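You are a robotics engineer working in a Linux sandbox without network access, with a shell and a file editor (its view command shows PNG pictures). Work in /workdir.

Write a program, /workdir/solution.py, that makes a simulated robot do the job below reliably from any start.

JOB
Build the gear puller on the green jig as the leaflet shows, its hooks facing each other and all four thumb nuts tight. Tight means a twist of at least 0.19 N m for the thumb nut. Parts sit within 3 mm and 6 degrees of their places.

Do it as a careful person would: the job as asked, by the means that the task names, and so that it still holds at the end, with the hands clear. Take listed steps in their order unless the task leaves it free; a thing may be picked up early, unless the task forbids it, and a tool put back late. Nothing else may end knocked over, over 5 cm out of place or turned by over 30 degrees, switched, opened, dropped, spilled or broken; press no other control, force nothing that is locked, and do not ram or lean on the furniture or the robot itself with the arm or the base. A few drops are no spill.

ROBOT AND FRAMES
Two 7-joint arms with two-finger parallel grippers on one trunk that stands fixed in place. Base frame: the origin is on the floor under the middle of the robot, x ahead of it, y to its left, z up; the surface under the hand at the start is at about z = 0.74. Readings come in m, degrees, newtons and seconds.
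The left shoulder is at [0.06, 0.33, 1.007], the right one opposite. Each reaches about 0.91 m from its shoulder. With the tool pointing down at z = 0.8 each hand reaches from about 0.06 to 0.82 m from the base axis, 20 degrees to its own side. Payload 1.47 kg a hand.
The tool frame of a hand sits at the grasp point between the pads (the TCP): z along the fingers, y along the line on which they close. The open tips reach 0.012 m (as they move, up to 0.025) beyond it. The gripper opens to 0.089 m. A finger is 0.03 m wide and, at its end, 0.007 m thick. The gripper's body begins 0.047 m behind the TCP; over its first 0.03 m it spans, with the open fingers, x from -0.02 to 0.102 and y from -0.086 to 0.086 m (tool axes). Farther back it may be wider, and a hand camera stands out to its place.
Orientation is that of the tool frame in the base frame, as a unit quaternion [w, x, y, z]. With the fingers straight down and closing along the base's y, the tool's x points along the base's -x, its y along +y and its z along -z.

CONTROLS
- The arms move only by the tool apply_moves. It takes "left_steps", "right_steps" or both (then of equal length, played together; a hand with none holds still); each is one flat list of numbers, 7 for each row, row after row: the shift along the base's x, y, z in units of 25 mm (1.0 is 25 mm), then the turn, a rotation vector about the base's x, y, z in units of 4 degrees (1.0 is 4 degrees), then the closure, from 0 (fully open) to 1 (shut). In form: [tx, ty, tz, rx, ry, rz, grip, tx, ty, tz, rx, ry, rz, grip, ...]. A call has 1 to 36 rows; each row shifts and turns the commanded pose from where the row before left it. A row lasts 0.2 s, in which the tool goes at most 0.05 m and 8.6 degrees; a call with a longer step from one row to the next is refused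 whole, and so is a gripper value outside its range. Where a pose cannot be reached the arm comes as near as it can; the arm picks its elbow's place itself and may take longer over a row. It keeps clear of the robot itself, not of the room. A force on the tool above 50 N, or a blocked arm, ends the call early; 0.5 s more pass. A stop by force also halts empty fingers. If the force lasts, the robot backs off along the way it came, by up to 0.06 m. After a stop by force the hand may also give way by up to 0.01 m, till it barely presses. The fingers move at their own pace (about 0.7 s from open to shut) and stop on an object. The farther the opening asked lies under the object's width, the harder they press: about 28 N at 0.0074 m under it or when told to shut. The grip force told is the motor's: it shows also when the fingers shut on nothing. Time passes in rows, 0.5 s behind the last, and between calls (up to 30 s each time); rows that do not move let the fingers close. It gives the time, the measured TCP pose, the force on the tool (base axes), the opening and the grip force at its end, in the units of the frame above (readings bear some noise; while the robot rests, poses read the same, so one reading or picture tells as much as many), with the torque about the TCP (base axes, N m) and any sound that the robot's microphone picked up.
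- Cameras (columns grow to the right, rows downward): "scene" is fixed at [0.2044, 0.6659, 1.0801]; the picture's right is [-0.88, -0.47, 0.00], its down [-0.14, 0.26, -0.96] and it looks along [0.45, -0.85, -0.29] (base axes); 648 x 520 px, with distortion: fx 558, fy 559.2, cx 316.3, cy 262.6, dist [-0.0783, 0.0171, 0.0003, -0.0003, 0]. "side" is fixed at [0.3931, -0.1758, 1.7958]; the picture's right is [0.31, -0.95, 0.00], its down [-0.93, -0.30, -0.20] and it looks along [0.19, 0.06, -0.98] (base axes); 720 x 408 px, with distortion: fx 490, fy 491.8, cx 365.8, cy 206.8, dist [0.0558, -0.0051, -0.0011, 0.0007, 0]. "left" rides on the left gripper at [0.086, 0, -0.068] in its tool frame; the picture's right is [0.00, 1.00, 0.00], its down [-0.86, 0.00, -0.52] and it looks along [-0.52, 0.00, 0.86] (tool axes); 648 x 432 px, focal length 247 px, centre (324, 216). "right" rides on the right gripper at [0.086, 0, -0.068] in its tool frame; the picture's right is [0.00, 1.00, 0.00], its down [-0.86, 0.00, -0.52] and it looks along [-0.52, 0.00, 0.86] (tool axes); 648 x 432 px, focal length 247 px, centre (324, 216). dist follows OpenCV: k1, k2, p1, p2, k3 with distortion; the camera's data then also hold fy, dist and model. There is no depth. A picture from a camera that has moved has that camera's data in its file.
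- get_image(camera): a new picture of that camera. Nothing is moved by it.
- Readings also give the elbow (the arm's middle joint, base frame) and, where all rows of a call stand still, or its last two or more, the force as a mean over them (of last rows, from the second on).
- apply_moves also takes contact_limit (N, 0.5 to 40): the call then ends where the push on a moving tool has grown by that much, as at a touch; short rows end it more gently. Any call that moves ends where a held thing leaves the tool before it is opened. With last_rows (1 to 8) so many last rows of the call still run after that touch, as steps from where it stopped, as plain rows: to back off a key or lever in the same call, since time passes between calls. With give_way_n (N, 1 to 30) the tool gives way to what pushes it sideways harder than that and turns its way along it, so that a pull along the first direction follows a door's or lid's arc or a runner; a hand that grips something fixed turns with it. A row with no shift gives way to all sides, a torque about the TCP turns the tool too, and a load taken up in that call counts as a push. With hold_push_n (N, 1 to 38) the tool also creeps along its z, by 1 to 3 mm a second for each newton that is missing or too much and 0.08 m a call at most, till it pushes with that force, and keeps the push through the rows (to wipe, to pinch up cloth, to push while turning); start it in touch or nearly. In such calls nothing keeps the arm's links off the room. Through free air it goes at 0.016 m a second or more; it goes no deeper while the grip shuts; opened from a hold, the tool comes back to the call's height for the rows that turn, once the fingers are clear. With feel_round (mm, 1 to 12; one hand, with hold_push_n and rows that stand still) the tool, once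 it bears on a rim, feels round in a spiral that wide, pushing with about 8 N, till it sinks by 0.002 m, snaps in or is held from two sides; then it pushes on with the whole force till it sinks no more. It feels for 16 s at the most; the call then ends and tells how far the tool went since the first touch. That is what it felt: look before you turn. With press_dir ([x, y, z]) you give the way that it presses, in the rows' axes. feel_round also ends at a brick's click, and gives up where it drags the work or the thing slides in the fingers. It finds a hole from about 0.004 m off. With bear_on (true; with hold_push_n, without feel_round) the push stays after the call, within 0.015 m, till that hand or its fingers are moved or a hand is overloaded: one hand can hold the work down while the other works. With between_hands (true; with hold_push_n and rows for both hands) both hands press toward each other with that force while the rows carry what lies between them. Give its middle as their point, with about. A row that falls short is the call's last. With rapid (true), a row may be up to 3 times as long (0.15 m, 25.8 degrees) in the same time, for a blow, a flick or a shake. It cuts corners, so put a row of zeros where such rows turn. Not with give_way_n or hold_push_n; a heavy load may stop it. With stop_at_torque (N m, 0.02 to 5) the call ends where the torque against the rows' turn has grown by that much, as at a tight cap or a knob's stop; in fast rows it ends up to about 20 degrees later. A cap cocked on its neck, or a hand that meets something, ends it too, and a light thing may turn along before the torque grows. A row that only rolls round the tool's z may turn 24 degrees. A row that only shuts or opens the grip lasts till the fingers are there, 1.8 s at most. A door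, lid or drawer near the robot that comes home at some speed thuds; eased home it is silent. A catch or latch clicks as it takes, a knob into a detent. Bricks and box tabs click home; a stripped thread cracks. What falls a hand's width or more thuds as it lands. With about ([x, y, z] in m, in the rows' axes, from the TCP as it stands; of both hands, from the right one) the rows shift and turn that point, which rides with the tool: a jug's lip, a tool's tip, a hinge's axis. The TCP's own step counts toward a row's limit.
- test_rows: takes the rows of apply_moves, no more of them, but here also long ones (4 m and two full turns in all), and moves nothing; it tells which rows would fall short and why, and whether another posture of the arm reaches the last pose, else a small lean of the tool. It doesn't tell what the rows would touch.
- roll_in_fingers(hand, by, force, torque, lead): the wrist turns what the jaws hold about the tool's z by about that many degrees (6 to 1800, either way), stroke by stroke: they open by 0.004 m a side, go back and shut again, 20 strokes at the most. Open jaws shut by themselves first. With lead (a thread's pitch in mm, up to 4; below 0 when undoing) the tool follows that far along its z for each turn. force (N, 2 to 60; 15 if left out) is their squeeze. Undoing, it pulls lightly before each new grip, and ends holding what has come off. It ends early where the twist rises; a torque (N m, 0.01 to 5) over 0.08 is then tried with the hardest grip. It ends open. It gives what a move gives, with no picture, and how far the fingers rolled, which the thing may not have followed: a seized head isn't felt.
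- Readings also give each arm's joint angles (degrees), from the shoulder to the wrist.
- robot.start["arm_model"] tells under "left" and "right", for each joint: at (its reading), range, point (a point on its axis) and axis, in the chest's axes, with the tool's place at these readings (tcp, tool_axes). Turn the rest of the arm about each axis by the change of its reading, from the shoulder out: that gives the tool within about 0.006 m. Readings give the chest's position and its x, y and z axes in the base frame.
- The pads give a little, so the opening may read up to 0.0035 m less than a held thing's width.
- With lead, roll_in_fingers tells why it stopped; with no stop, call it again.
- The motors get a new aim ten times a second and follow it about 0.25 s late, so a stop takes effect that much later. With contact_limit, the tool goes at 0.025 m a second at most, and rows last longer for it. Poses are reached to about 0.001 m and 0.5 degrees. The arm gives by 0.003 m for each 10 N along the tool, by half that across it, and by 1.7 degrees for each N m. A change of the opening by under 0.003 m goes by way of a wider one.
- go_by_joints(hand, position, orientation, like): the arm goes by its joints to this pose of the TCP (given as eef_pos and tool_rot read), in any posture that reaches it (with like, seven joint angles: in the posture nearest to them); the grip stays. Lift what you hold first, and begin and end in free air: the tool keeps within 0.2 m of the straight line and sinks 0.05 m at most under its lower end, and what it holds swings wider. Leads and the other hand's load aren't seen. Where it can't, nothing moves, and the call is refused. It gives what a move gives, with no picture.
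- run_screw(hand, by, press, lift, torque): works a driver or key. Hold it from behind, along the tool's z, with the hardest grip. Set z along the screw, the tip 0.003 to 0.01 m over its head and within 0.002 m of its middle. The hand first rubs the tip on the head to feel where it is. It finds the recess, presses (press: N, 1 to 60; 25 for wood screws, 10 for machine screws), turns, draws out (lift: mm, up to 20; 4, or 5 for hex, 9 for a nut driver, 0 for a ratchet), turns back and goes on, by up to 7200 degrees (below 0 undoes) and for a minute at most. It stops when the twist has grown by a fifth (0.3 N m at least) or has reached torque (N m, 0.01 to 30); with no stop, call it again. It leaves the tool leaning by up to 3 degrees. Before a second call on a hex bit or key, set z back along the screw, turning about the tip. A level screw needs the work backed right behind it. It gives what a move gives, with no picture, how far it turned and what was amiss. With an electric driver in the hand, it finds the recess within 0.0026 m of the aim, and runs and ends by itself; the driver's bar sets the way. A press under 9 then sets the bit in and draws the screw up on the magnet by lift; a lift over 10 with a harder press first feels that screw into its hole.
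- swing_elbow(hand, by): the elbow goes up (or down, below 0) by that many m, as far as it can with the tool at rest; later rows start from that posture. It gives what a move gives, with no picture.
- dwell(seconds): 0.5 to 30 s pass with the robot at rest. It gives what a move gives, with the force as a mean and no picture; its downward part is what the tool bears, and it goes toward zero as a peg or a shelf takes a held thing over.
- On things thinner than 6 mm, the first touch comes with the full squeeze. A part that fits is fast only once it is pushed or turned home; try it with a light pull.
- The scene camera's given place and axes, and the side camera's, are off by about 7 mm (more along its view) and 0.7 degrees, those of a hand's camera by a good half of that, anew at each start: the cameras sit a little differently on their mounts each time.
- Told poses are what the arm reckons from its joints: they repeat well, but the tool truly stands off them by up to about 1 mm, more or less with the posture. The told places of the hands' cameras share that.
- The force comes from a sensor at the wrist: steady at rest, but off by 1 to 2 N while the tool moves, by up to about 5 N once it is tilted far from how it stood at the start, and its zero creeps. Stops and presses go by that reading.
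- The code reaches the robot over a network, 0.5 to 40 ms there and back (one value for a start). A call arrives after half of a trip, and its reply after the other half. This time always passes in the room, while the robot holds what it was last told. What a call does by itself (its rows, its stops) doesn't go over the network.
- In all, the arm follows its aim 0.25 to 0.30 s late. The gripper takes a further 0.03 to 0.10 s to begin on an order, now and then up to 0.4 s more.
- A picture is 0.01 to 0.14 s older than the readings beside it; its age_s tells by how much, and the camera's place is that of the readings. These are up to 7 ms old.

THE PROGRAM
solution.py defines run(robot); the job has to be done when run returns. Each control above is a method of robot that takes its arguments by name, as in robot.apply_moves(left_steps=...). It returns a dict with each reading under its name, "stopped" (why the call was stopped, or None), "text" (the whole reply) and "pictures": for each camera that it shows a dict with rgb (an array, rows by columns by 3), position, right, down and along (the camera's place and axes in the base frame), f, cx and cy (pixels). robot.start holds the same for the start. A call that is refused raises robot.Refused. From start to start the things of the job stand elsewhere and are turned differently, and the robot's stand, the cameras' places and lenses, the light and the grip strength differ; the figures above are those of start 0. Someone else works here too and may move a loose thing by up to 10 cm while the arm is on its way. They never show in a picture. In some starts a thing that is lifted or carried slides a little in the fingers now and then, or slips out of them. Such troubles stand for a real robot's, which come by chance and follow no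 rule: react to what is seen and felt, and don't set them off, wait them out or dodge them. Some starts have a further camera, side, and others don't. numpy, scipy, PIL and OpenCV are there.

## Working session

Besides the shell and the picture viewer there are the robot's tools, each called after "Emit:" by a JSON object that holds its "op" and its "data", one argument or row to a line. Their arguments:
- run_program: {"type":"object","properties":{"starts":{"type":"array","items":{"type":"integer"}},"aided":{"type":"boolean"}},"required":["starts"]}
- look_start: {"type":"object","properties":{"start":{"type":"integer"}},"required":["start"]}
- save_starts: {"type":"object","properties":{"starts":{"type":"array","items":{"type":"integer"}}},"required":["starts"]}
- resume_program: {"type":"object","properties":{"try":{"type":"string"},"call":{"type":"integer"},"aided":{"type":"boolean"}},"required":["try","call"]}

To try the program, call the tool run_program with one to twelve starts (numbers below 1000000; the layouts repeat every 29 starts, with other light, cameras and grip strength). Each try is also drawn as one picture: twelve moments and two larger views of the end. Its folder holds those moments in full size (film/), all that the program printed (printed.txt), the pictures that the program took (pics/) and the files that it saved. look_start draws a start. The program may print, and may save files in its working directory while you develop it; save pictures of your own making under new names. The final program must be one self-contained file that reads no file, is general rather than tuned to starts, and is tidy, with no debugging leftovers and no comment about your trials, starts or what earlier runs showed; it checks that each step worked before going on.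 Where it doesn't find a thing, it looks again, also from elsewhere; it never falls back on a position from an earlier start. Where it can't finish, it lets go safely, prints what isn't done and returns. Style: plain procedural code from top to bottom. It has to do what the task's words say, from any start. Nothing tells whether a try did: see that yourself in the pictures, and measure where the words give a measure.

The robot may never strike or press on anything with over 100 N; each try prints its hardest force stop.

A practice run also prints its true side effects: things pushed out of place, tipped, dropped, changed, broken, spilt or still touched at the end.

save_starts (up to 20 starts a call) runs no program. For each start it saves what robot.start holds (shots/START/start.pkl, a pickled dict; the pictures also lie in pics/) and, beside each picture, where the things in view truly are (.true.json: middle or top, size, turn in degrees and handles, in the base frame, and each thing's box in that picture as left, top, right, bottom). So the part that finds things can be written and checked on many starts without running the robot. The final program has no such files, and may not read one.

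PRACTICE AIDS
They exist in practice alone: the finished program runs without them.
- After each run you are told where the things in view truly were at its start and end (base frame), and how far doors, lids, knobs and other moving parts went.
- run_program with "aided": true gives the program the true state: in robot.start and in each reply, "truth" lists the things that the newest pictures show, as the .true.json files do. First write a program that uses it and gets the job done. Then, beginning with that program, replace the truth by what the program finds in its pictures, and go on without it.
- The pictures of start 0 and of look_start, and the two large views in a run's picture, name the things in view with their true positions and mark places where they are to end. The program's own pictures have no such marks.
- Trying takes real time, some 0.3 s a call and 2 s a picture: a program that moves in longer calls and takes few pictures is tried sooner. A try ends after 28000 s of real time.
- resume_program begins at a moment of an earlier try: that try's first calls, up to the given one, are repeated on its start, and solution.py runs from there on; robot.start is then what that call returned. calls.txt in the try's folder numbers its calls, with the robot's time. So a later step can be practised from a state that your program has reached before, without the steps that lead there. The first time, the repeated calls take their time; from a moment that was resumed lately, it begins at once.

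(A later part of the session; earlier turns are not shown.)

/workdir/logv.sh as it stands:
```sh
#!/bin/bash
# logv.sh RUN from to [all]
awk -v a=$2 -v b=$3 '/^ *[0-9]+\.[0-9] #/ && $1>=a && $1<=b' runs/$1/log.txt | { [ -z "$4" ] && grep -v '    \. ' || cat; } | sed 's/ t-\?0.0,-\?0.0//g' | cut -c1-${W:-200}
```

Emit:
{"op": "run_program", "data": {
  "starts": [7,23,25,28,5,9,10,11,14,16,20,22],
  "aided": true
}}

```text
start 7: the program ran to its end; ended at 1106 s after 624 calls; force stops 0; side effects: none; picture: runs/015_start7/film.png
truly, at the start (base frame, m): puller bolt middle [0.748, -0.104, 0.76], turned -152.0 degrees; puller bolt middle [0.783, 0.325, 0.76], turned 134.0 degrees; puller bolt middle [0.558, 0.421, 0.76], turned -35.0 degrees; puller bolt middle [0.679, -0.086, 0.76], turned -139.0 degrees; link strap middle [0.574, 0.339, 0.757], turned -95.0 degrees; link strap middle [0.625, 0.333, 0.757], turned -99.0 degrees; link strap middle [0.677, 0.326, 0.757], turned -94.0 degrees; link strap middle [0.728, 0.319, 0.757], turned -97.0 degrees; red puller yoke middle [0.662, 0.204, 0.748], turned -107.0 degrees; puller leg middle [0.713, -0.158, 0.748], turned 80.0 degrees; puller leg middle [0.682, -0.262, 0.748], turned -43.0 degrees; thumb nut middle [0.626, -0.093, 0.748], turned -41.0 degrees; thumb nut middle [0.454, -0.142, 0.748], turned 171.0 degrees; thumb nut middle [0.808, 0.032, 0.748], turned -44.0 degrees; thumb nut middle [0.8, -0.046, 0.748], turned 70.0 degrees; strap rest middle [0.651, 0.329, 0.747], turned -7.0 degrees
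truly, at the end (base frame, m): puller bolt middle [0.64, 0.091, 0.767], turned -159.0 degrees; puller bolt middle [0.69, 0.003, 0.767], turned 81.0 degrees; puller bolt middle [0.69, 0.067, 0.767], turned 142.0 degrees; puller bolt middle [0.64, -0.021, 0.767], turned -160.0 degrees; link strap middle [0.665, -0.008, 0.754], turned -155.0 degrees; link strap middle [0.665, -0.008, 0.774], turned -155.0 degrees; link strap middle [0.665, 0.079, 0.774], turned 155.0 degrees; link strap middle [0.666, 0.079, 0.754], turned 154.0 degrees; red puller yoke middle [0.689, 0.035, 0.764], turned -90.0 degrees; puller leg middle [0.597, 0.086, 0.764], turned 90.0 degrees; puller leg middle [0.596, -0.017, 0.764], turned -88.0 degrees; thumb nut middle [0.69, 0.067, 0.784], turned -74.0 degrees; thumb nut middle [0.69, 0.003, 0.784], turned 142.0 degrees; thumb nut middle [0.64, -0.021, 0.784], turned -64.0 degrees; thumb nut middle [0.64, 0.091, 0.784], turned 69.0 degrees; plumb bob middle [0.542, -0.557, 0.749], turned -86.0 degrees

start 23: the program ran to its end; ended at 945 s after 518 calls; force stops 0; side effects: none; picture: runs/015_start23/film.png
truly, at the start (base frame, m): puller bolt middle [0.879, 0.291, 0.76], turned -82.0 degrees; puller bolt middle [0.428, 0.052, 0.76], turned 150.0 degrees; puller bolt middle [0.707, 0.031, 0.76], turned -67.0 degrees; puller bolt middle [0.605, 0.183, 0.76], turned -48.0 degrees; link strap middle [0.432, 0.268, 0.757], turned -92.0 degrees; link strap middle [0.484, 0.265, 0.757], turned -96.0 degrees; link strap middle [0.536, 0.262, 0.757], turned -91.0 degrees; link strap middle [0.588, 0.258, 0.757], turned -94.0 degrees; red puller yoke middle [0.691, 0.229, 0.748], turned 8.0 degrees; puller leg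 middle [0.656, -0.06, 0.748], turned 76.0 degrees; puller leg middle [0.687, -0.158, 0.748], turned 8.0 degrees; thumb nut middle [0.567, -0.152, 0.748], turned 137.0 degrees; thumb nut middle [0.46, 0.004, 0.748], turned -146.0 degrees; thumb nut middle [0.507, -0.06, 0.748], turned 16.0 degrees; thumb nut middle [0.553, -0.065, 0.748], turned -105.0 degrees; strap rest middle [0.51, 0.263, 0.747], turned -4.0 degrees
truly, at the end (base frame, m): puller bolt middle [0.59, 0.029, 0.767], turned -101.0 degrees; puller bolt middle [0.64, 0.117, 0.767], turned 142.0 degrees; puller bolt middle [0.59, 0.141, 0.767], turned -99.0 degrees; puller bolt middle [0.64, 0.053, 0.767], turned -39.0 degrees; link strap middle [0.615, 0.129, 0.754], turned -26.0 degrees; link strap middle [0.615, 0.042, 0.774], turned 25.0 degrees; link strap middle [0.615, 0.041, 0.754], turned 25.0 degrees; link strap middle [0.615, 0.129, 0.774], turned -27.0 degrees; red puller yoke middle [0.639, 0.085, 0.764], turned -90.0 degrees; puller leg middle [0.547, 0.136, 0.764], turned 90.0 degrees; puller leg middle [0.547, 0.033, 0.764], turned -89.0 degrees; thumb nut middle [0.59, 0.029, 0.784], turned 118.0 degrees; thumb nut middle [0.59, 0.141, 0.784], turned -176.0 degrees; thumb nut middle [0.64, 0.117, 0.784], turned 13.0 degrees; thumb nut middle [0.64, 0.053, 0.784], turned -123.0 degrees; plumb bob middle [0.492, -0.507, 0.749], turned -86.0 degrees

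start 25: the program ran to its end; ended at 1487 s after 730 calls; force stops 0; side effects: none; picture: runs/015_start25/film.png
truly, at the start (base frame, m): puller bolt middle [0.729, 0.27, 0.76], turned -57.0 degrees; puller bolt middle [0.516, 0.033, 0.76], turned 106.0 degrees; puller bolt middle [0.77, -0.021, 0.76], turned -147.0 degrees; puller bolt middle [0.679, 0.28, 0.76], turned -142.0 degrees; link strap middle [0.638, 0.197, 0.757], turned -84.0 degrees; link strap middle [0.69, 0.2, 0.757], turned -88.0 degrees; link strap middle [0.742, 0.204, 0.757], turned -83.0 degrees; link strap middle [0.794, 0.208, 0.757], turned -86.0 degrees; red puller yoke middle [0.794, 0.075, 0.748], turned -80.0 degrees; puller leg middle [0.754, -0.252, 0.748], turned 113.0 degrees; puller leg middle [0.63, -0.426, 0.748], turned -37.0 degrees; thumb nut middle [0.783, -0.067, 0.748], turned 121.0 degrees; thumb nut middle [0.609, -0.202, 0.748], turned 35.0 degrees; thumb nut middle [0.526, -0.218, 0.748], turned -146.0 degrees; thumb nut middle [0.558, -0.299, 0.748], turned -119.0 degrees
truly, at the end (base frame, m): puller bolt middle [0.74, -0.033, 0.767], turned -98.0 degrees; puller bolt middle [0.74, -0.097, 0.767], turned 81.0 degrees; puller bolt middle [0.69, -0.009, 0.767], turned -159.0 degrees; puller bolt middle [0.69, -0.121, 0.767], turned -162.0 degrees; link strap middle [0.714, -0.021, 0.754], turned 155.0 degrees; link strap middle [0.715, -0.021, 0.774], turned 154.0 degrees; link strap middle [0.715, -0.109, 0.754], turned -155.0 degrees; link strap middle [0.715, -0.109, 0.774], turned -155.0 degrees; red puller yoke middle [0.739, -0.065, 0.764], turned -89.0 degrees; puller leg middle [0.646, -0.014, 0.764], turned 91.0 degrees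; puller leg middle [0.646, -0.117, 0.764], turned -89.0 degrees; thumb nut middle [0.69, -0.009, 0.784], turned 102.0 degrees; thumb nut middle [0.74, -0.097, 0.784], turned 4.0 degrees; thumb nut middle [0.74, -0.033, 0.784], turned -161.0 degrees; thumb nut middle [0.69, -0.121, 0.784], turned -140.0 degrees; plumb bob middle [0.592, -0.657, 0.749], turned -86.0 degrees
Not done: the full twist wasn't felt on 1 of the nuts.

start 28: the program ran to its end; ended at 1106 s after 595 calls; force stops 0; side effects: none; picture: runs/015_start28/film.png
truly, at the start (base frame, m): puller bolt middle [0.705, -0.104, 0.76], turned -93.0 degrees; puller bolt middle [0.812, 0.178, 0.76], turned -179.0 degrees; puller bolt middle [0.746, 0.114, 0.76], turned 85.0 degrees; puller bolt middle [0.514, 0.333, 0.76], turned 2.0 degrees; link strap middle [0.458, 0.245, 0.757], turned -89.0 degrees; link strap middle [0.51, 0.243, 0.757], turned -93.0 degrees; link strap middle [0.562, 0.242, 0.757], turned -88.0 degrees; link strap middle [0.614, 0.241, 0.757], turned -91.0 degrees; red puller yoke middle [0.615, 0.084, 0.748], turned -44.0 degrees; puller leg middle [0.736, -0.238, 0.748], turned 105.0 degrees; puller leg middle [0.591, -0.257, 0.748], turned 124.0 degrees; thumb nut middle [0.458, -0.034, 0.748], turned 119.0 degrees; thumb nut middle [0.437, -0.296, 0.748], turned -60.0 degrees; thumb nut middle [0.77, -0.057, 0.747], turned 71.0 degrees; thumb nut middle [0.488, -0.265, 0.748], turned -62.0 degrees; strap rest middle [0.536, 0.243, 0.747], turned -1.0 degrees
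truly, at the end (base frame, m): puller bolt middle [0.59, -0.009, 0.767], turned -99.0 degrees; puller bolt middle [0.59, -0.121, 0.767], turned 79.0 degrees; puller bolt middle [0.64, -0.097, 0.767], turned 22.0 degrees; puller bolt middle [0.64, -0.033, 0.767], turned -38.0 degrees; link strap middle [0.614, -0.021, 0.754], turned -25.0 degrees; link strap middle [0.615, -0.108, 0.774], turned 25.0 degrees; link strap middle [0.615, -0.109, 0.754], turned 25.0 degrees; link strap middle [0.615, -0.021, 0.774], turned -26.0 degrees; red puller yoke middle [0.639, -0.065, 0.764], turned -89.0 degrees; puller leg middle [0.547, -0.014, 0.764], turned 91.0 degrees; puller leg middle [0.548, -0.117, 0.764], turned -89.0 degrees; thumb nut middle [0.64, -0.033, 0.784], turned 91.0 degrees; thumb nut middle [0.64, -0.097, 0.784], turned -80.0 degrees; thumb nut middle [0.59, -0.121, 0.784], turned 5.0 degrees; thumb nut middle [0.59, -0.009, 0.784], turned -81.0 degrees; brass ferrule middle [0.54, 0.4, 0.747], turned -90.0 degrees

start 5: the program ran to its end; ended at 1021 s after 561 calls; force stops 0; side effects: none; picture: runs/015_start5/film.png
truly, at the start (base frame, m): puller bolt middle [0.693, 0.265, 0.76], turned 11.0 degrees; puller bolt middle [0.471, 0.057, 0.76], turned 14.0 degrees; puller bolt middle [0.789, 0.145, 0.76], turned 107.0 degrees; puller bolt middle [0.616, -0.118, 0.76], turned -4.0 degrees; link strap middle [0.476, 0.202, 0.757], turned -89.0 degrees; link strap middle [0.528, 0.202, 0.757], turned -93.0 degrees; link strap middle [0.58, 0.201, 0.757], turned -88.0 degrees; link strap middle [0.632, 0.2, 0.757], turned -91.0 degrees; red puller yoke middle [0.734, 0.025, 0.748], turned -154.0 degrees; puller leg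 middle [0.693, -0.186, 0.748], turned 95.0 degrees; puller leg middle [0.516, -0.308, 0.748], turned -127.0 degrees; thumb nut middle [0.649, -0.284, 0.748], turned 101.0 degrees; thumb nut middle [0.73, -0.106, 0.748], turned 86.0 degrees; thumb nut middle [0.758, -0.266, 0.748], turned 4.0 degrees; thumb nut middle [0.779, -0.126, 0.748], turned -68.0 degrees; strap rest middle [0.554, 0.201, 0.747], turned -1.0 degrees
truly, at the end (base frame, m): puller bolt middle [0.64, 0.017, 0.767], turned -38.0 degrees; puller bolt middle [0.64, -0.047, 0.767], turned 22.0 degrees; puller bolt middle [0.59, -0.071, 0.767], turned 139.0 degrees; puller bolt middle [0.59, 0.041, 0.767], turned 21.0 degrees; link strap middle [0.615, 0.029, 0.754], turned -26.0 degrees; link strap middle [0.615, 0.029, 0.774], turned -26.0 degrees; link strap middle [0.615, -0.059, 0.754], turned 25.0 degrees; link strap middle [0.615, -0.059, 0.774], turned 26.0 degrees; red puller yoke middle [0.639, -0.014, 0.764], turned -90.0 degrees; puller leg middle [0.547, 0.036, 0.764], turned 91.0 degrees; puller leg middle [0.547, -0.067, 0.764], turned -88.0 degrees; thumb nut middle [0.64, -0.047, 0.784], turned 99.0 degrees; thumb nut middle [0.64, 0.017, 0.784], turned 66.0 degrees; thumb nut middle [0.59, 0.041, 0.784], turned 15.0 degrees; thumb nut middle [0.59, -0.071, 0.784], turned -117.0 degrees; plumb bob middle [0.492, -0.607, 0.749], turned -86.0 degrees

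start 9: the program ran to its end; ended at 992 s after 555 calls; force stops 0; side effects: none; picture: runs/015_start9/film.png
truly, at the start (base frame, m): puller bolt middle [0.749, 0.081, 0.76], turned 147.0 degrees; puller bolt middle [0.703, -0.143, 0.76], turned 120.0 degrees; puller bolt middle [0.479, -0.062, 0.76], turned 28.0 degrees; puller bolt middle [0.372, 0.053, 0.76], turned -20.0 degrees; link strap middle [0.606, 0.22, 0.757], turned -89.0 degrees; link strap middle [0.658, 0.22, 0.757], turned -93.0 degrees; link strap middle [0.71, 0.219, 0.757], turned -88.0 degrees; link strap middle [0.762, 0.218, 0.757], turned -91.0 degrees; red puller yoke middle [0.644, 0.066, 0.748], turned -102.0 degrees; puller leg middle [0.597, -0.172, 0.748], turned 83.0 degrees; puller leg middle [0.733, -0.237, 0.748], turned 1.0 degrees; thumb nut middle [0.64, -0.239, 0.748], turned 72.0 degrees; thumb nut middle [0.457, -0.351, 0.748], turned 13.0 degrees; thumb nut middle [0.471, -0.114, 0.748], turned -11.0 degrees; thumb nut middle [0.756, -0.04, 0.748], turned -128.0 degrees; brass ferrule middle [0.568, 0.345, 0.747], turned -90.0 degrees
truly, at the end (base frame, m): puller bolt middle [0.59, -0.121, 0.767], turned 140.0 degrees; puller bolt middle [0.59, -0.009, 0.767], turned 140.0 degrees; puller bolt middle [0.64, -0.097, 0.767], turned 81.0 degrees; puller bolt middle [0.64, -0.033, 0.767], turned -38.0 degrees; link strap middle [0.615, -0.021, 0.754], turned -26.0 degrees; link strap middle [0.615, -0.021, 0.774], turned -26.0 degrees; link strap middle [0.615, -0.109, 0.754], turned 25.0 degrees; link strap middle [0.615, -0.108, 0.774], turned 25.0 degrees; red puller yoke middle [0.639, -0.065, 0.764], turned -89.0 degrees; puller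 leg middle [0.547, -0.014, 0.764], turned 91.0 degrees; puller leg middle [0.546, -0.117, 0.764], turned -88.0 degrees; thumb nut middle [0.64, -0.097, 0.784], turned 38.0 degrees; thumb nut middle [0.64, -0.033, 0.784], turned 14.0 degrees; thumb nut middle [0.59, -0.009, 0.784], turned -16.0 degrees; thumb nut middle [0.59, -0.121, 0.784], turned -70.0 degrees; brass ferrule middle [0.54, 0.4, 0.747], turned -90.0 degrees

start 10: the program ran to its end; ended at 999 s after 549 calls; force stops 0; side effects: none; picture: runs/015_start10/film.png
truly, at the start (base frame, m): puller bolt middle [0.672, -0.115, 0.76], turned -161.0 degrees; puller bolt middle [0.737, 0.179, 0.76], turned 173.0 degrees; puller bolt middle [0.73, -0.174, 0.76], turned -27.0 degrees; puller bolt middle [0.773, -0.101, 0.76], turned -153.0 degrees; link strap middle [0.469, 0.265, 0.757], turned -117.0 degrees; link strap middle [0.515, 0.24, 0.757], turned -121.0 degrees; link strap middle [0.56, 0.215, 0.757], turned -116.0 degrees; link strap middle [0.606, 0.189, 0.757], turned -119.0 degrees; red puller yoke middle [0.677, 0.063, 0.748], turned -58.0 degrees; puller leg middle [0.649, -0.185, 0.748], turned 108.0 degrees; puller leg middle [0.769, -0.366, 0.748], turned -96.0 degrees; thumb nut middle [0.427, -0.19, 0.748], turned -57.0 degrees; thumb nut middle [0.647, -0.278, 0.748], turned -162.0 degrees; thumb nut middle [0.677, -0.341, 0.748], turned -113.0 degrees; thumb nut middle [0.579, -0.262, 0.748], turned 89.0 degrees; strap rest middle [0.538, 0.227, 0.747], turned -29.0 degrees
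truly, at the end (base frame, m): puller bolt middle [0.64, -0.097, 0.767], turned -159.0 degrees; puller bolt middle [0.64, -0.033, 0.767], turned -158.0 degrees; puller bolt middle [0.59, -0.009, 0.767], turned 20.0 degrees; puller bolt middle [0.59, -0.121, 0.767], turned 139.0 degrees; link strap middle [0.615, -0.109, 0.754], turned -154.0 degrees; link strap middle [0.615, -0.021, 0.754], turned 154.0 degrees; link strap middle [0.615, -0.109, 0.774], turned -155.0 degrees; link strap middle [0.616, -0.021, 0.774], turned 154.0 degrees; red puller yoke middle [0.639, -0.065, 0.764], turned -90.0 degrees; puller leg middle [0.547, -0.014, 0.764], turned 91.0 degrees; puller leg middle [0.546, -0.117, 0.764], turned -89.0 degrees; thumb nut middle [0.59, -0.009, 0.784], turned -77.0 degrees; thumb nut middle [0.64, -0.097, 0.784], turned -178.0 degrees; thumb nut middle [0.64, -0.033, 0.784], turned -112.0 degrees; thumb nut middle [0.59, -0.121, 0.784], turned 68.0 degrees; plumb bob middle [0.492, -0.657, 0.749], turned -86.0 degrees

start 11: the program ran to its end; ended at 845 s after 468 calls; force stops 0; side effects: none; picture: runs/015_start11/film.png
truly, at the start (base frame, m): puller bolt middle [0.473, 0.073, 0.76], turned 121.0 degrees; puller bolt middle [0.611, 0.2, 0.76], turned 35.0 degrees; puller bolt middle [0.482, -0.071, 0.76], turned 88.0 degrees; puller bolt middle [0.79, -0.04, 0.76], turned 126.0 degrees; link strap middle [0.527, 0.302, 0.757], turned -79.0 degrees; link strap middle [0.579, 0.311, 0.757], turned -83.0 degrees; link strap middle [0.63, 0.319, 0.757], turned -78.0 degrees; link strap middle [0.681, 0.328, 0.757], turned -81.0 degrees; red puller yoke middle [0.708, 0.129, 0.748], turned -84.0 degrees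; puller leg middle [0.649, -0.152, 0.748], turned 85.0 degrees; puller leg middle [0.514, -0.258, 0.748], turned -70.0 degrees; thumb nut middle [0.424, 0.093, 0.747], turned -49.0 degrees; thumb nut middle [0.691, -0.037, 0.748], turned -125.0 degrees; thumb nut middle [0.758, -0.222, 0.748], turned 88.0 degrees; thumb nut middle [0.701, 0.017, 0.748], turned 112.0 degrees; strap rest middle [0.604, 0.315, 0.747], turned 9.0 degrees
truly, at the end (base frame, m): puller bolt middle [0.64, -0.047, 0.767], turned 81.0 degrees; puller bolt middle [0.64, 0.017, 0.767], turned 22.0 degrees; puller bolt middle [0.59, 0.041, 0.767], turned 141.0 degrees; puller bolt middle [0.59, -0.071, 0.767], turned 141.0 degrees; link strap middle [0.615, 0.029, 0.754], turned -25.0 degrees; link strap middle [0.615, 0.029, 0.774], turned -26.0 degrees; link strap middle [0.615, -0.059, 0.754], turned 25.0 degrees; link strap middle [0.615, -0.059, 0.774], turned 25.0 degrees; red puller yoke middle [0.639, -0.015, 0.764], turned -90.0 degrees; puller leg middle [0.546, 0.036, 0.764], turned 91.0 degrees; puller leg middle [0.547, -0.067, 0.764], turned -89.0 degrees; thumb nut middle [0.64, 0.017, 0.784], turned -78.0 degrees; thumb nut middle [0.64, -0.047, 0.784], turned -170.0 degrees; thumb nut middle [0.59, -0.071, 0.784], turned 129.0 degrees; thumb nut middle [0.59, 0.041, 0.784], turned 97.0 degrees; plumb bob middle [0.492, -0.607, 0.749], turned -86.0 degrees

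start 14: the program ran to its end; ended at 894 s after 484 calls; force stops 0; side effects: none; picture: runs/015_start14/film.png
truly, at the start (base frame, m): puller bolt middle [0.728, 0.283, 0.76], turned -145.0 degrees; puller bolt middle [0.864, 0.371, 0.76], turned 123.0 degrees; puller bolt middle [0.657, 0.128, 0.76], turned -121.0 degrees; puller bolt middle [0.781, 0.057, 0.76], turned 37.0 degrees; link strap middle [0.624, 0.202, 0.757], turned -95.0 degrees; link strap middle [0.676, 0.196, 0.757], turned -99.0 degrees; link strap middle [0.727, 0.189, 0.757], turned -94.0 degrees; link strap middle [0.779, 0.182, 0.757], turned -97.0 degrees; red puller yoke middle [0.464, 0.212, 0.748], turned 149.0 degrees; puller leg middle [0.736, -0.177, 0.748], turned 113.0 degrees; puller leg middle [0.738, -0.084, 0.748], turned 124.0 degrees; thumb nut middle [0.494, 0.017, 0.748], turned -15.0 degrees; thumb nut middle [0.737, -0.246, 0.748], turned -86.0 degrees; thumb nut middle [0.425, -0.055, 0.748], turned 27.0 degrees; thumb nut middle [0.547, -0.125, 0.748], turned 133.0 degrees; strap rest middle [0.702, 0.192, 0.747], turned -7.0 degrees
truly, at the end (base frame, m): puller bolt middle [0.69, 0.067, 0.767], turned -158.0 degrees; puller bolt middle [0.64, -0.021, 0.767], turned 81.0 degrees; puller bolt middle [0.69, 0.003, 0.767], turned -159.0 degrees; puller bolt middle [0.64, 0.091, 0.767], turned 21.0 degrees; link strap middle [0.665, -0.008, 0.754], turned 25.0 degrees; link strap middle [0.664, 0.079, 0.774], turned -25.0 degrees; link strap middle [0.665, 0.079, 0.754], turned -26.0 degrees; link strap middle [0.665, -0.008, 0.774], turned -154.0 degrees; red puller yoke middle [0.689, 0.035, 0.764], turned -90.0 degrees; puller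 leg middle [0.596, 0.087, 0.764], turned 90.0 degrees; puller leg middle [0.597, -0.017, 0.764], turned -88.0 degrees; thumb nut middle [0.69, 0.067, 0.784], turned -45.0 degrees; thumb nut middle [0.64, -0.021, 0.784], turned -85.0 degrees; thumb nut middle [0.64, 0.091, 0.784], turned 13.0 degrees; thumb nut middle [0.69, 0.003, 0.784], turned 114.0 degrees; plumb bob middle [0.542, -0.557, 0.749], turned -86.0 degrees

start 16: the program ran to its end; ended at 1102 s after 660 calls; force stops 0; side effects: none; picture: runs/015_start16/film.png
truly, at the start (base frame, m): puller bolt middle [0.502, -0.028, 0.76], turned 55.0 degrees; puller bolt middle [0.61, -0.011, 0.76], turned 125.0 degrees; puller bolt middle [0.438, 0.095, 0.76], turned -178.0 degrees; puller bolt middle [0.511, 0.423, 0.76], turned -143.0 degrees; link strap middle [0.573, 0.42, 0.757], turned -99.0 degrees; link strap middle [0.624, 0.41, 0.757], turned -103.0 degrees; link strap middle [0.675, 0.4, 0.757], turned -98.0 degrees; link strap middle [0.726, 0.39, 0.757], turned -101.0 degrees; red puller yoke middle [0.646, 0.254, 0.748], turned -113.0 degrees; puller leg middle [0.718, 0.059, 0.748], turned 80.0 degrees; puller leg middle [0.422, -0.002, 0.748], turned -71.0 degrees; thumb nut middle [0.742, -0.092, 0.748], turned 57.0 degrees; thumb nut middle [0.718, -0.184, 0.748], turned -70.0 degrees; thumb nut middle [0.571, -0.261, 0.748], turned 27.0 degrees; thumb nut middle [0.607, -0.195, 0.748], turned 36.0 degrees; strap rest middle [0.65, 0.405, 0.747], turned -11.0 degrees
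truly, at the end (base frame, m): puller bolt middle [0.64, 0.053, 0.767], turned 82.0 degrees; puller bolt middle [0.64, 0.117, 0.767], turned 142.0 degrees; puller bolt middle [0.59, 0.141, 0.767], turned -159.0 degrees; puller bolt middle [0.59, 0.029, 0.767], turned -159.0 degrees; link strap middle [0.615, 0.041, 0.754], turned -155.0 degrees; link strap middle [0.615, 0.129, 0.754], turned 154.0 degrees; link strap middle [0.615, 0.041, 0.774], turned -154.0 degrees; link strap middle [0.615, 0.129, 0.774], turned 154.0 degrees; red puller yoke middle [0.639, 0.085, 0.764], turned -90.0 degrees; puller leg middle [0.548, 0.137, 0.764], turned 90.0 degrees; puller leg middle [0.547, 0.033, 0.764], turned -89.0 degrees; thumb nut middle [0.59, 0.029, 0.784], turned 59.0 degrees; thumb nut middle [0.64, 0.053, 0.784], turned -84.0 degrees; thumb nut middle [0.59, 0.141, 0.784], turned -114.0 degrees; thumb nut middle [0.64, 0.117, 0.784], turned 22.0 degrees; plumb bob middle [0.492, -0.507, 0.749], turned -86.0 degrees

start 20: the program ran to its end; ended at 888 s after 505 calls; force stops 0; side effects: none; picture: runs/015_start20/film.png
truly, at the start (base frame, m): puller bolt middle [0.755, 0.319, 0.76], turned 75.0 degrees; puller bolt middle [0.655, 0.205, 0.76], turned -151.0 degrees; puller bolt middle [0.424, -0.057, 0.76], turned -88.0 degrees; puller bolt middle [0.405, 0.191, 0.76], turned -81.0 degrees; link strap middle [0.462, 0.347, 0.757], turned -113.0 degrees; link strap middle [0.51, 0.325, 0.757], turned -117.0 degrees; link strap middle [0.557, 0.303, 0.757], turned -112.0 degrees; link strap middle [0.604, 0.282, 0.757], turned -115.0 degrees; red puller yoke middle [0.74, 0.188, 0.748], turned 177.0 degrees; puller leg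 middle [0.698, -0.083, 0.748], turned 92.0 degrees; puller leg middle [0.665, -0.258, 0.748], turned -95.0 degrees; thumb nut middle [0.491, -0.174, 0.748], turned 118.0 degrees; thumb nut middle [0.748, -0.173, 0.748], turned -164.0 degrees; thumb nut middle [0.471, 0.109, 0.748], turned 107.0 degrees; thumb nut middle [0.711, 0.03, 0.748], turned 3.0 degrees; strap rest middle [0.533, 0.314, 0.747], turned -25.0 degrees
truly, at the end (base frame, m): puller bolt middle [0.64, 0.003, 0.767], turned 21.0 degrees; puller bolt middle [0.59, 0.091, 0.767], turned -160.0 degrees; puller bolt middle [0.59, -0.021, 0.767], turned -100.0 degrees; puller bolt middle [0.64, 0.067, 0.767], turned -98.0 degrees; link strap middle [0.616, -0.008, 0.754], turned -155.0 degrees; link strap middle [0.616, 0.079, 0.754], turned 154.0 degrees; link strap middle [0.615, -0.009, 0.774], turned -155.0 degrees; link strap middle [0.615, 0.079, 0.774], turned 155.0 degrees; red puller yoke middle [0.639, 0.035, 0.764], turned -90.0 degrees; puller leg middle [0.547, 0.087, 0.764], turned 90.0 degrees; puller leg middle [0.547, -0.017, 0.764], turned -89.0 degrees; thumb nut middle [0.64, 0.003, 0.784], turned 99.0 degrees; thumb nut middle [0.59, 0.091, 0.784], turned 133.0 degrees; thumb nut middle [0.59, -0.021, 0.784], turned 59.0 degrees; thumb nut middle [0.64, 0.067, 0.784], turned -11.0 degrees; plumb bob middle [0.492, -0.557, 0.749], turned -86.0 degrees

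start 22: the program ran to its end; ended at 888 s after 495 calls; force stops 0; side effects: none; picture: runs/015_start22/film.png
truly, at the start (base frame, m): puller bolt middle [0.669, -0.023, 0.76], turned -53.0 degrees; puller bolt middle [0.589, 0.073, 0.76], turned 168.0 degrees; puller bolt middle [0.588, 0.116, 0.76], turned -65.0 degrees; puller bolt middle [0.598, 0.04, 0.76], turned 118.0 degrees; link strap middle [0.454, 0.195, 0.757], turned -69.0 degrees; link strap middle [0.503, 0.212, 0.757], turned -73.0 degrees; link strap middle [0.552, 0.229, 0.757], turned -68.0 degrees; link strap middle [0.601, 0.246, 0.757], turned -71.0 degrees; red puller yoke middle [0.338, 0.044, 0.748], turned -156.0 degrees; puller leg middle [0.596, -0.224, 0.748], turned 93.0 degrees; puller leg middle [0.667, -0.432, 0.748], turned 104.0 degrees; thumb nut middle [0.457, -0.107, 0.748], turned -40.0 degrees; thumb nut middle [0.736, -0.19, 0.748], turned -21.0 degrees; thumb nut middle [0.545, 0.115, 0.748], turned 92.0 degrees; thumb nut middle [0.493, -0.33, 0.748], turned 171.0 degrees; strap rest middle [0.527, 0.221, 0.747], turned 19.0 degrees
truly, at the end (base frame, m): puller bolt middle [0.59, -0.121, 0.767], turned -101.0 degrees; puller bolt middle [0.64, -0.033, 0.767], turned -158.0 degrees; puller bolt middle [0.64, -0.097, 0.767], turned -99.0 degrees; puller bolt middle [0.59, -0.009, 0.767], turned 82.0 degrees; link strap middle [0.615, -0.021, 0.754], turned -26.0 degrees; link strap middle [0.616, -0.021, 0.774], turned -25.0 degrees; link strap middle [0.616, -0.109, 0.754], turned 25.0 degrees; link strap middle [0.615, -0.108, 0.774], turned 25.0 degrees; red puller yoke middle [0.639, -0.064, 0.764], turned -90.0 degrees;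 puller leg middle [0.547, -0.014, 0.764], turned 90.0 degrees; puller leg middle [0.548, -0.117, 0.764], turned -89.0 degrees; thumb nut middle [0.59, -0.009, 0.784], turned -69.0 degrees; thumb nut middle [0.59, -0.121, 0.784], turned -100.0 degrees; thumb nut middle [0.64, -0.033, 0.784], turned 67.0 degrees; thumb nut middle [0.64, -0.097, 0.784], turned 155.0 degrees; brass ferrule middle [0.54, 0.4, 0.747], turned -90.0 degrees
```

```bash
cd /workdir && cp -r src src_v4; for r in runs/015_start*; do echo "== $r: $(grep -c ' LOST' $r/log.txt) lost; $(grep -c MISSED $r/log.txt) missed; $(grep -c SLID $r/log.txt) slid; $(grep -c FELT $r/log.txt) felt; $(grep -c STUCK $r/log.txt) stuck; $(grep -c 'NO PLAN' $r/log.txt) noplan; $(grep -c 'ALL OVER' $r/log.txt) allover; $(grep -c REFUSED $r/log.txt) refused; tighten: $(grep ' tighten ' $r/log.txt | awk '{printf "%s", ($4>0.2? ($6=="True"?"F":"."):($6=="True"?"T":"x"))}')"; done; W=190 ./logv.sh 015_start25 600 1500 | grep -v ' stroke ' | grep -v ' jig ' | tail -90
```

```text
== runs/015_start10: 0 lost; 0 missed; 0 slid; 1 felt; 0 stuck; 0 noplan; 0 allover; 0 refused; tighten: .........T.........T.........T.........T
== runs/015_start11: 0 lost; 0 missed; 0 slid; 1 felt; 0 stuck; 0 noplan; 0 allover; 0 refused; tighten: ..F.F.FF.FFFF
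== runs/015_start14: 0 lost; 0 missed; 1 slid; 3 felt; 0 stuck; 0 noplan; 0 allover; 0 refused; tighten: ..FF.....F...TFFFF
== runs/015_start16: 0 lost; 0 missed; 4 slid; 3 felt; 0 stuck; 0 noplan; 0 allover; 0 refused; tighten: .F..F....F.F.........TFF
== runs/015_start20: 0 lost; 0 missed; 0 slid; 0 felt; 0 stuck; 0 noplan; 0 allover; 0 refused; tighten: ........FT..F.F...F.F..F.F
== runs/015_start22: 0 lost; 0 missed; 0 slid; 1 felt; 0 stuck; 0 noplan; 0 allover; 0 refused; tighten: .F.F.........TFF.........T
== runs/015_start23: 0 lost; 0 missed; 0 slid; 2 felt; 0 stuck; 0 noplan; 0 allover; 0 refused; tighten: ..F.F.......F.TF.F.....F...T
== runs/015_start25: 0 lost; 0 missed; 0 slid; 0 felt; 0 stuck; 0 noplan; 0 allover; 0 refused; tighten: .........T.........xxxxxx........FT.........xT
== runs/015_start28: 1 lost; 0 missed; 0 slid; 2 felt; 0 stuck; 0 noplan; 0 allover; 0 refused; tighten: .........T........FT.........T.........T
== runs/015_start5: 0 lost; 0 missed; 0 slid; 1 felt; 0 stuck; 0 noplan; 0 allover; 0 refused; tighten: .........T.........T.........T.........T
== runs/015_start7: 4 lost; 0 missed; 1 slid; 0 felt; 0 stuck; 0 noplan; 0 allover; 0 refused; tighten: .F...F.F...F.FF....FF
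== runs/015_start9: 1 lost; 0 missed; 0 slid; 1 felt; 0 stuck; 0 noplan; 0 allover; 0 refused; tighten: FF....F.F.........T.FF
 768.6 #52 tighten 0.26 -0.03 False [('bolt', -99.0, 0.767), (' nut', -157.0, 0.784)]
 776.5 #52 tighten 0.26 0.02 False [('bolt', -100.0, 0.767), (' nut', -158.0, 0.784)]
 785.3 #52 tighten 0.26 0 False [('bolt', -100.0, 0.767), (' nut', -159.0, 0.784)]
 794.5 #52 tighten 0.26 -0.02 False [('bolt', -100.0, 0.767), (' nut', -160.0, 0.784)]
 803.3 #52 tighten 0.26 0.02 False [('bolt', -100.0, 0.767), (' nut', -161.0, 0.784)]
 811.3 #52 tighten 0.26 0.02 False [('bolt', -101.0, 0.767), (' nut', -162.0, 0.784)]
 819.5 #52 tighten 0.26 0 False [('bolt', -101.0, 0.767), (' nut', -163.0, 0.784)]
 828.2 #52 tighten 0.26 0.02 False [('bolt', -101.0, 0.767), (' nut', -163.0, 0.784)]
 836.9 #52 tighten 0.26 0.01 False [('bolt', -101.0, 0.767), (' nut', -164.0, 0.784)]
 844.5 #52 tighten 0.195 0.02 True [('bolt', -100.0, 0.767), (' nut', -163.0, 0.784)]
 846.9 #53 seated nut 0.686 (0.9 -1.0 0.0 y0.2)
 846.9 #53 PICK nut right True 50.2 (604.7 -202.7 770.1 y14.6 t-11.6,-3.0) 0.0355 0.0025
 852.4 #54 check nut 0.724 [0.72, 0.3, 0.36] (608.8 -201.2 740.0 y-0.7) was nut (608.9 -201.6 740.0 y-0.4)
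 858.9 #54 SEAT nut 0.0471 (734.9 -97.3 806.0 y15.1 t-11.6,-3.1)
 861.5 #55 held nut 0.742 0.771 0.603 (-2.2 -0.2 30.5 y15.2 t-11.5,-0.4) was (-1.8 0.0 30.3 y15.3 t-12.0,-0.0) op 24
 864.9 #55 down [0.36 -0.33 7.8]
 864.9 #55 STROKE 162 8
1031.1 #55 tighten 0.26 0 False [('bolt', 80.0, 0.767), (' nut', 10.0, 0.784)]
1040.5 #55 tighten 0.26 0.01 False [('bolt', 80.0, 0.767), (' nut', 9.0, 0.784)]
1049.3 #55 tighten 0.26 0.01 False [('bolt', 80.0, 0.767), (' nut', 7.0, 0.784)]
1057.9 #55 tighten 0.26 0.02 False [('bolt', 79.0, 0.767), (' nut', 6.0, 0.784)]
1066.0 #55 tighten 0.26 0.01 False [('bolt', 79.0, 0.767), (' nut', 6.0, 0.784)]
1074.4 #55 tighten 0.26 0.03 False [('bolt', 79.0, 0.767), (' nut', 5.0, 0.784)]
1082.8 #55 tighten 0.26 0.02 False [('bolt', 79.0, 0.767), (' nut', 4.0, 0.784)]
1091.2 #55 tighten 0.26 0.02 False [('bolt', 79.0, 0.767), (' nut', 3.0, 0.784)]
1099.5 #55 tighten 0.26 0.02 False [('bolt', 78.0, 0.767), (' nut', 3.0, 0.784)]
1107.2 #55 tighten 0.195 0 False [('bolt', 78.0, 0.767), (' nut', 2.0, 0.784)]
1114.6 #55 tighten 0.195 0 False [('bolt', 78.0, 0.767), (' nut', 2.0, 0.784)]
1123.1 #55 tighten 0.195 -0.04 False [('bolt', 78.0, 0.767), (' nut', 1.0, 0.784)]
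1132.4 #55 tighten 0.195 0.01 False [('bolt', 78.0, 0.767), (' nut', 1.0, 0.784)]
1140.4 #55 tighten 0.195 -0.03 False [('bolt', 78.0, 0.767), (' nut', 0.0, 0.784)]
1148.9 #55 tighten 0.195 0.01 False [('bolt', 78.0, 0.767), (' nut', 0.0, 0.784)]
1151.2 #56 seated nut 0.611 (1.1 -0.6 0.0 y0.8)
1151.2 #56 PICK nut right True 0.637 (674.7 -204.3 768.4 y15.0) 0.0355 0.0035
1156.0 #57 check nut 0.739 [0.74, 0.26, 0.38] (674.9 -204.6 740.0 y-0.0) was nut (674.7 -204.3 740.0 y0.0)
1162.5 #57 SEAT nut 0.72 (690.1 -8.3 804.1 y30.2)
1165.4 #58 held nut 0.849 0.862 0.342 (-1.0 0.1 28.4 y15.0 t-0.6,0.6) was (-0.5 0.0 28.1 y15.0) op 24
1168.4 #58 down [-0.60 0.19 7.3]
1168.4 #58 STROKE 318 24
1241.1 #58 tighten 0.26 0.03 False [('bolt', -159.0, 0.767), (' nut', 108.0, 0.784)]
1248.8 #58 tighten 0.26 0.04 False [('bolt', -160.0, 0.767), (' nut', 107.0, 0.784)]
1257.2 #58 tighten 0.26 0.03 False [('bolt', -160.0, 0.767), (' nut', 105.0, 0.784)]
1264.8 #58 tighten 0.26 0.03 False [('bolt', -160.0, 0.767), (' nut', 104.0, 0.784)]
1273.2 #58 tighten 0.26 0.05 False [('bolt', -160.0, 0.767), (' nut', 103.0, 0.784)]
1280.8 #58 tighten 0.26 0.04 False [('bolt', -161.0, 0.767), (' nut', 102.0, 0.784)]
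1288.5 #58 tighten 0.26 0.02 False [('bolt', -161.0, 0.767), (' nut', 102.0, 0.784)]
1296.4 #58 tighten 0.26 0.04 False [('bolt', -161.0, 0.767), (' nut', 101.0, 0.784)]
1303.5 #58 tighten 0.26 0.05 True [('bolt', -161.0, 0.767), (' nut', 100.0, 0.784)]
1308.3 #58 tighten 0.195 -0.01 True [('bolt', -161.0, 0.767), (' nut', 100.0, 0.784)]
1310.9 #59 seated nut 0.667 (-0.1 0.3 0.0 y-0.3)
1310.9 #59 PICK nut right True 0.0765 (558.4 -298.3 768.4 y0.0) 0.0355 0.0035
1315.4 #60 check nut 0.715 [0.72, 0.27, 0.33] (558.2 -298.4 740.0 y-0.1) was nut (558.4 -298.3 740.0 y0.0)
1322.0 #60 SEAT nut 0.0364 (690.4 -120.9 804.1 y15.1)
1325.0 #61 held nut 0.728 0.754 0.605 (-0.2 0.0 28.0 y0.1 t-0.3,0.7) was (0.0 0.0 28.1 y-0.0) op 24
1327.9 #61 down [-1.0 0.51 7.2]
1327.9 #61 STROKE 318 24
1403.7 #61 tighten 0.26 0.02 False [('bolt', -160.0, 0.767), (' nut', -132.0, 0.784)]
1412.0 #61 tighten 0.26 0.03 False [('bolt', -160.0, 0.767), (' nut', -133.0, 0.784)]
1419.5 #61 tighten 0.26 0.01 False [('bolt', -160.0, 0.767), (' nut', -134.0, 0.784)]
1426.9 #61 tighten 0.26 0.03 False [('bolt', -160.0, 0.767), (' nut', -135.0, 0.784)]
1434.4 #61 tighten 0.26 0.02 False [('bolt', -160.0, 0.767), (' nut', -136.0, 0.784)]
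1442.1 #61 tighten 0.26 0.02 False [('bolt', -161.0, 0.767), (' nut', -136.0, 0.784)]
1450.0 #61 tighten 0.26 0.03 False [('bolt', -161.0, 0.767), (' nut', -137.0, 0.784)]
1456.7 #61 tighten 0.26 0.03 False [('bolt', -161.0, 0.767), (' nut', -138.0, 0.784)]
1463.7 #61 tighten 0.26 0 False [('bolt', -161.0, 0.767), (' nut', -139.0, 0.784)]
1471.8 #61 tighten 0.195 -0.04 False [('bolt', -161.0, 0.767), (' nut', -139.0, 0.784)]
1479.8 #61 tighten 0.195 0.05 True [('bolt', -162.0, 0.767), (' nut', -140.0, 0.784)]
1482.2 #62 seated nut 0.815 (-0.5 0.5 0.0 y0.3)
```

```bash
cd /workdir && cat exp_weak.py; ls runs | tr '\n' ' '; echo; for r in runs/012* runs/013*; do echo $r; ls $r; done; for r in runs/015_start*; do echo -n "$r grip: "; grep -A0 'op 2[34]' $r/log.txt | grep '    \. ' | tail -200 | awk '{for(i=1;i<=NF;i++) if($i=="op") print $3,$(i+2)}' | sort | awk '{s[$1]+=$2;n[$1]++} END{for(k in s) printf "%s ",s[k]/n[k]; print ""}'; done
```

```text
def run(robot):
    job = {"robot": robot, "reading": robot.start, "grip": {"left": 0.0, "right": 1.0}, "mount": dict.fromkeys(HANDS, MOUNT)}
    job["aim"] = {hand: tool_of(job, hand) for hand in HANDS}
    hand = "right"; t0 = tool_of(job, hand); axis = t0[:3, 3].copy()
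    stroke = {"hand": hand, "axis": axis, "start": swung(raised(t0, 0.001), axis, 100), "angle": 300, "pace": 24, "high": 0}
    def trial(goal, pace, span=30):
        pre = regrip(job, stroke, 100); free = job["reading"]["right_moment"][2] - pre; c = job["reading"]["clock"]
        got = twist(job, stroke, 100 + span, pace, stop_at_torque=round(goal - pre, 3))
        log(job, "TRIAL", goal, pace, "pre", pre, got, "dt", job["reading"]["clock"] - c, "end M", job["reading"]["right_moment"][2] - free, (job["reading"]["stopped"] or "")[:17], nut_truth(job, stroke))
    log(job, "START", nut_truth(job, stroke))
    for goal in (0.12, 0.14, 0.16, 0.17, 0.18, 0.19, 0.2): trial(goal, 2, 20)
    for pace in (1, 4, 8, 16, 24):
        for goal in (0.17, 0.19, 0.21): trial(goal, pace, max(12, 4 * pace))
    for tq in (0.19, 0.2, 0.22):
        job["reading"] = robot.roll_in_fingers(hand=hand, by=40, torque=tq, force=60)
        log_reply(job, hand, "roll"); log(job, "ROLL", tq, job["reading"]["stopped"], nut_truth(job, stroke))
    job["aim"][hand] = tool_of(job, hand); let_go(job, hand, 0.035)
003_start0 004_start0 005_start0 005_start1 005_start13 005_start14 005_start16 005_start25 005_start3 005_start9 006_start1 006_start12 006_start22 007_start12 008_start12 009_start0 009_start1 009_start12 009_start2 009_start25 009_start8 010_start0 010_start1 010_start15 010_start18 010_start19 010_start2 010_start21 010_start23 010_start25 010_start28 010_start6 010_start8 011_start20 011_start22 012_start22 013_start18 014_start13 014_start15 014_start17 014_start2 014_start23 014_start25 014_start26 014_start28 014_start3 014_start4 014_start6 014_start7 015_start10 015_start11 015_start14 015_start16 015_start20 015_start22 015_start23 015_start25 015_start28 015_start5 015_start7 015_start9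 
runs/012_start22
calls.txt
film
film.png
log.txt
meta.pkl
pics
printed.txt
solution.py
runs/013_start18
calls.txt
film
film.png
log.txt
printed.txt
solution.py
runs/015_start10 grip: 24.9344 
runs/015_start11 grip: 27.8983 
runs/015_start14 grip: 27.9009 
runs/015_start16 grip: 27.9206 
runs/015_start20 grip: 27.9 
runs/015_start22 grip: 27.8924 
runs/015_start23 grip: 27.886 
runs/015_start25 grip: 23.897 
runs/015_start28 grip: 27.8752 
runs/015_start5 grip: 27.9158 
runs/015_start7 grip: 27.8939 
runs/015_start9 grip: 27.9244 
```

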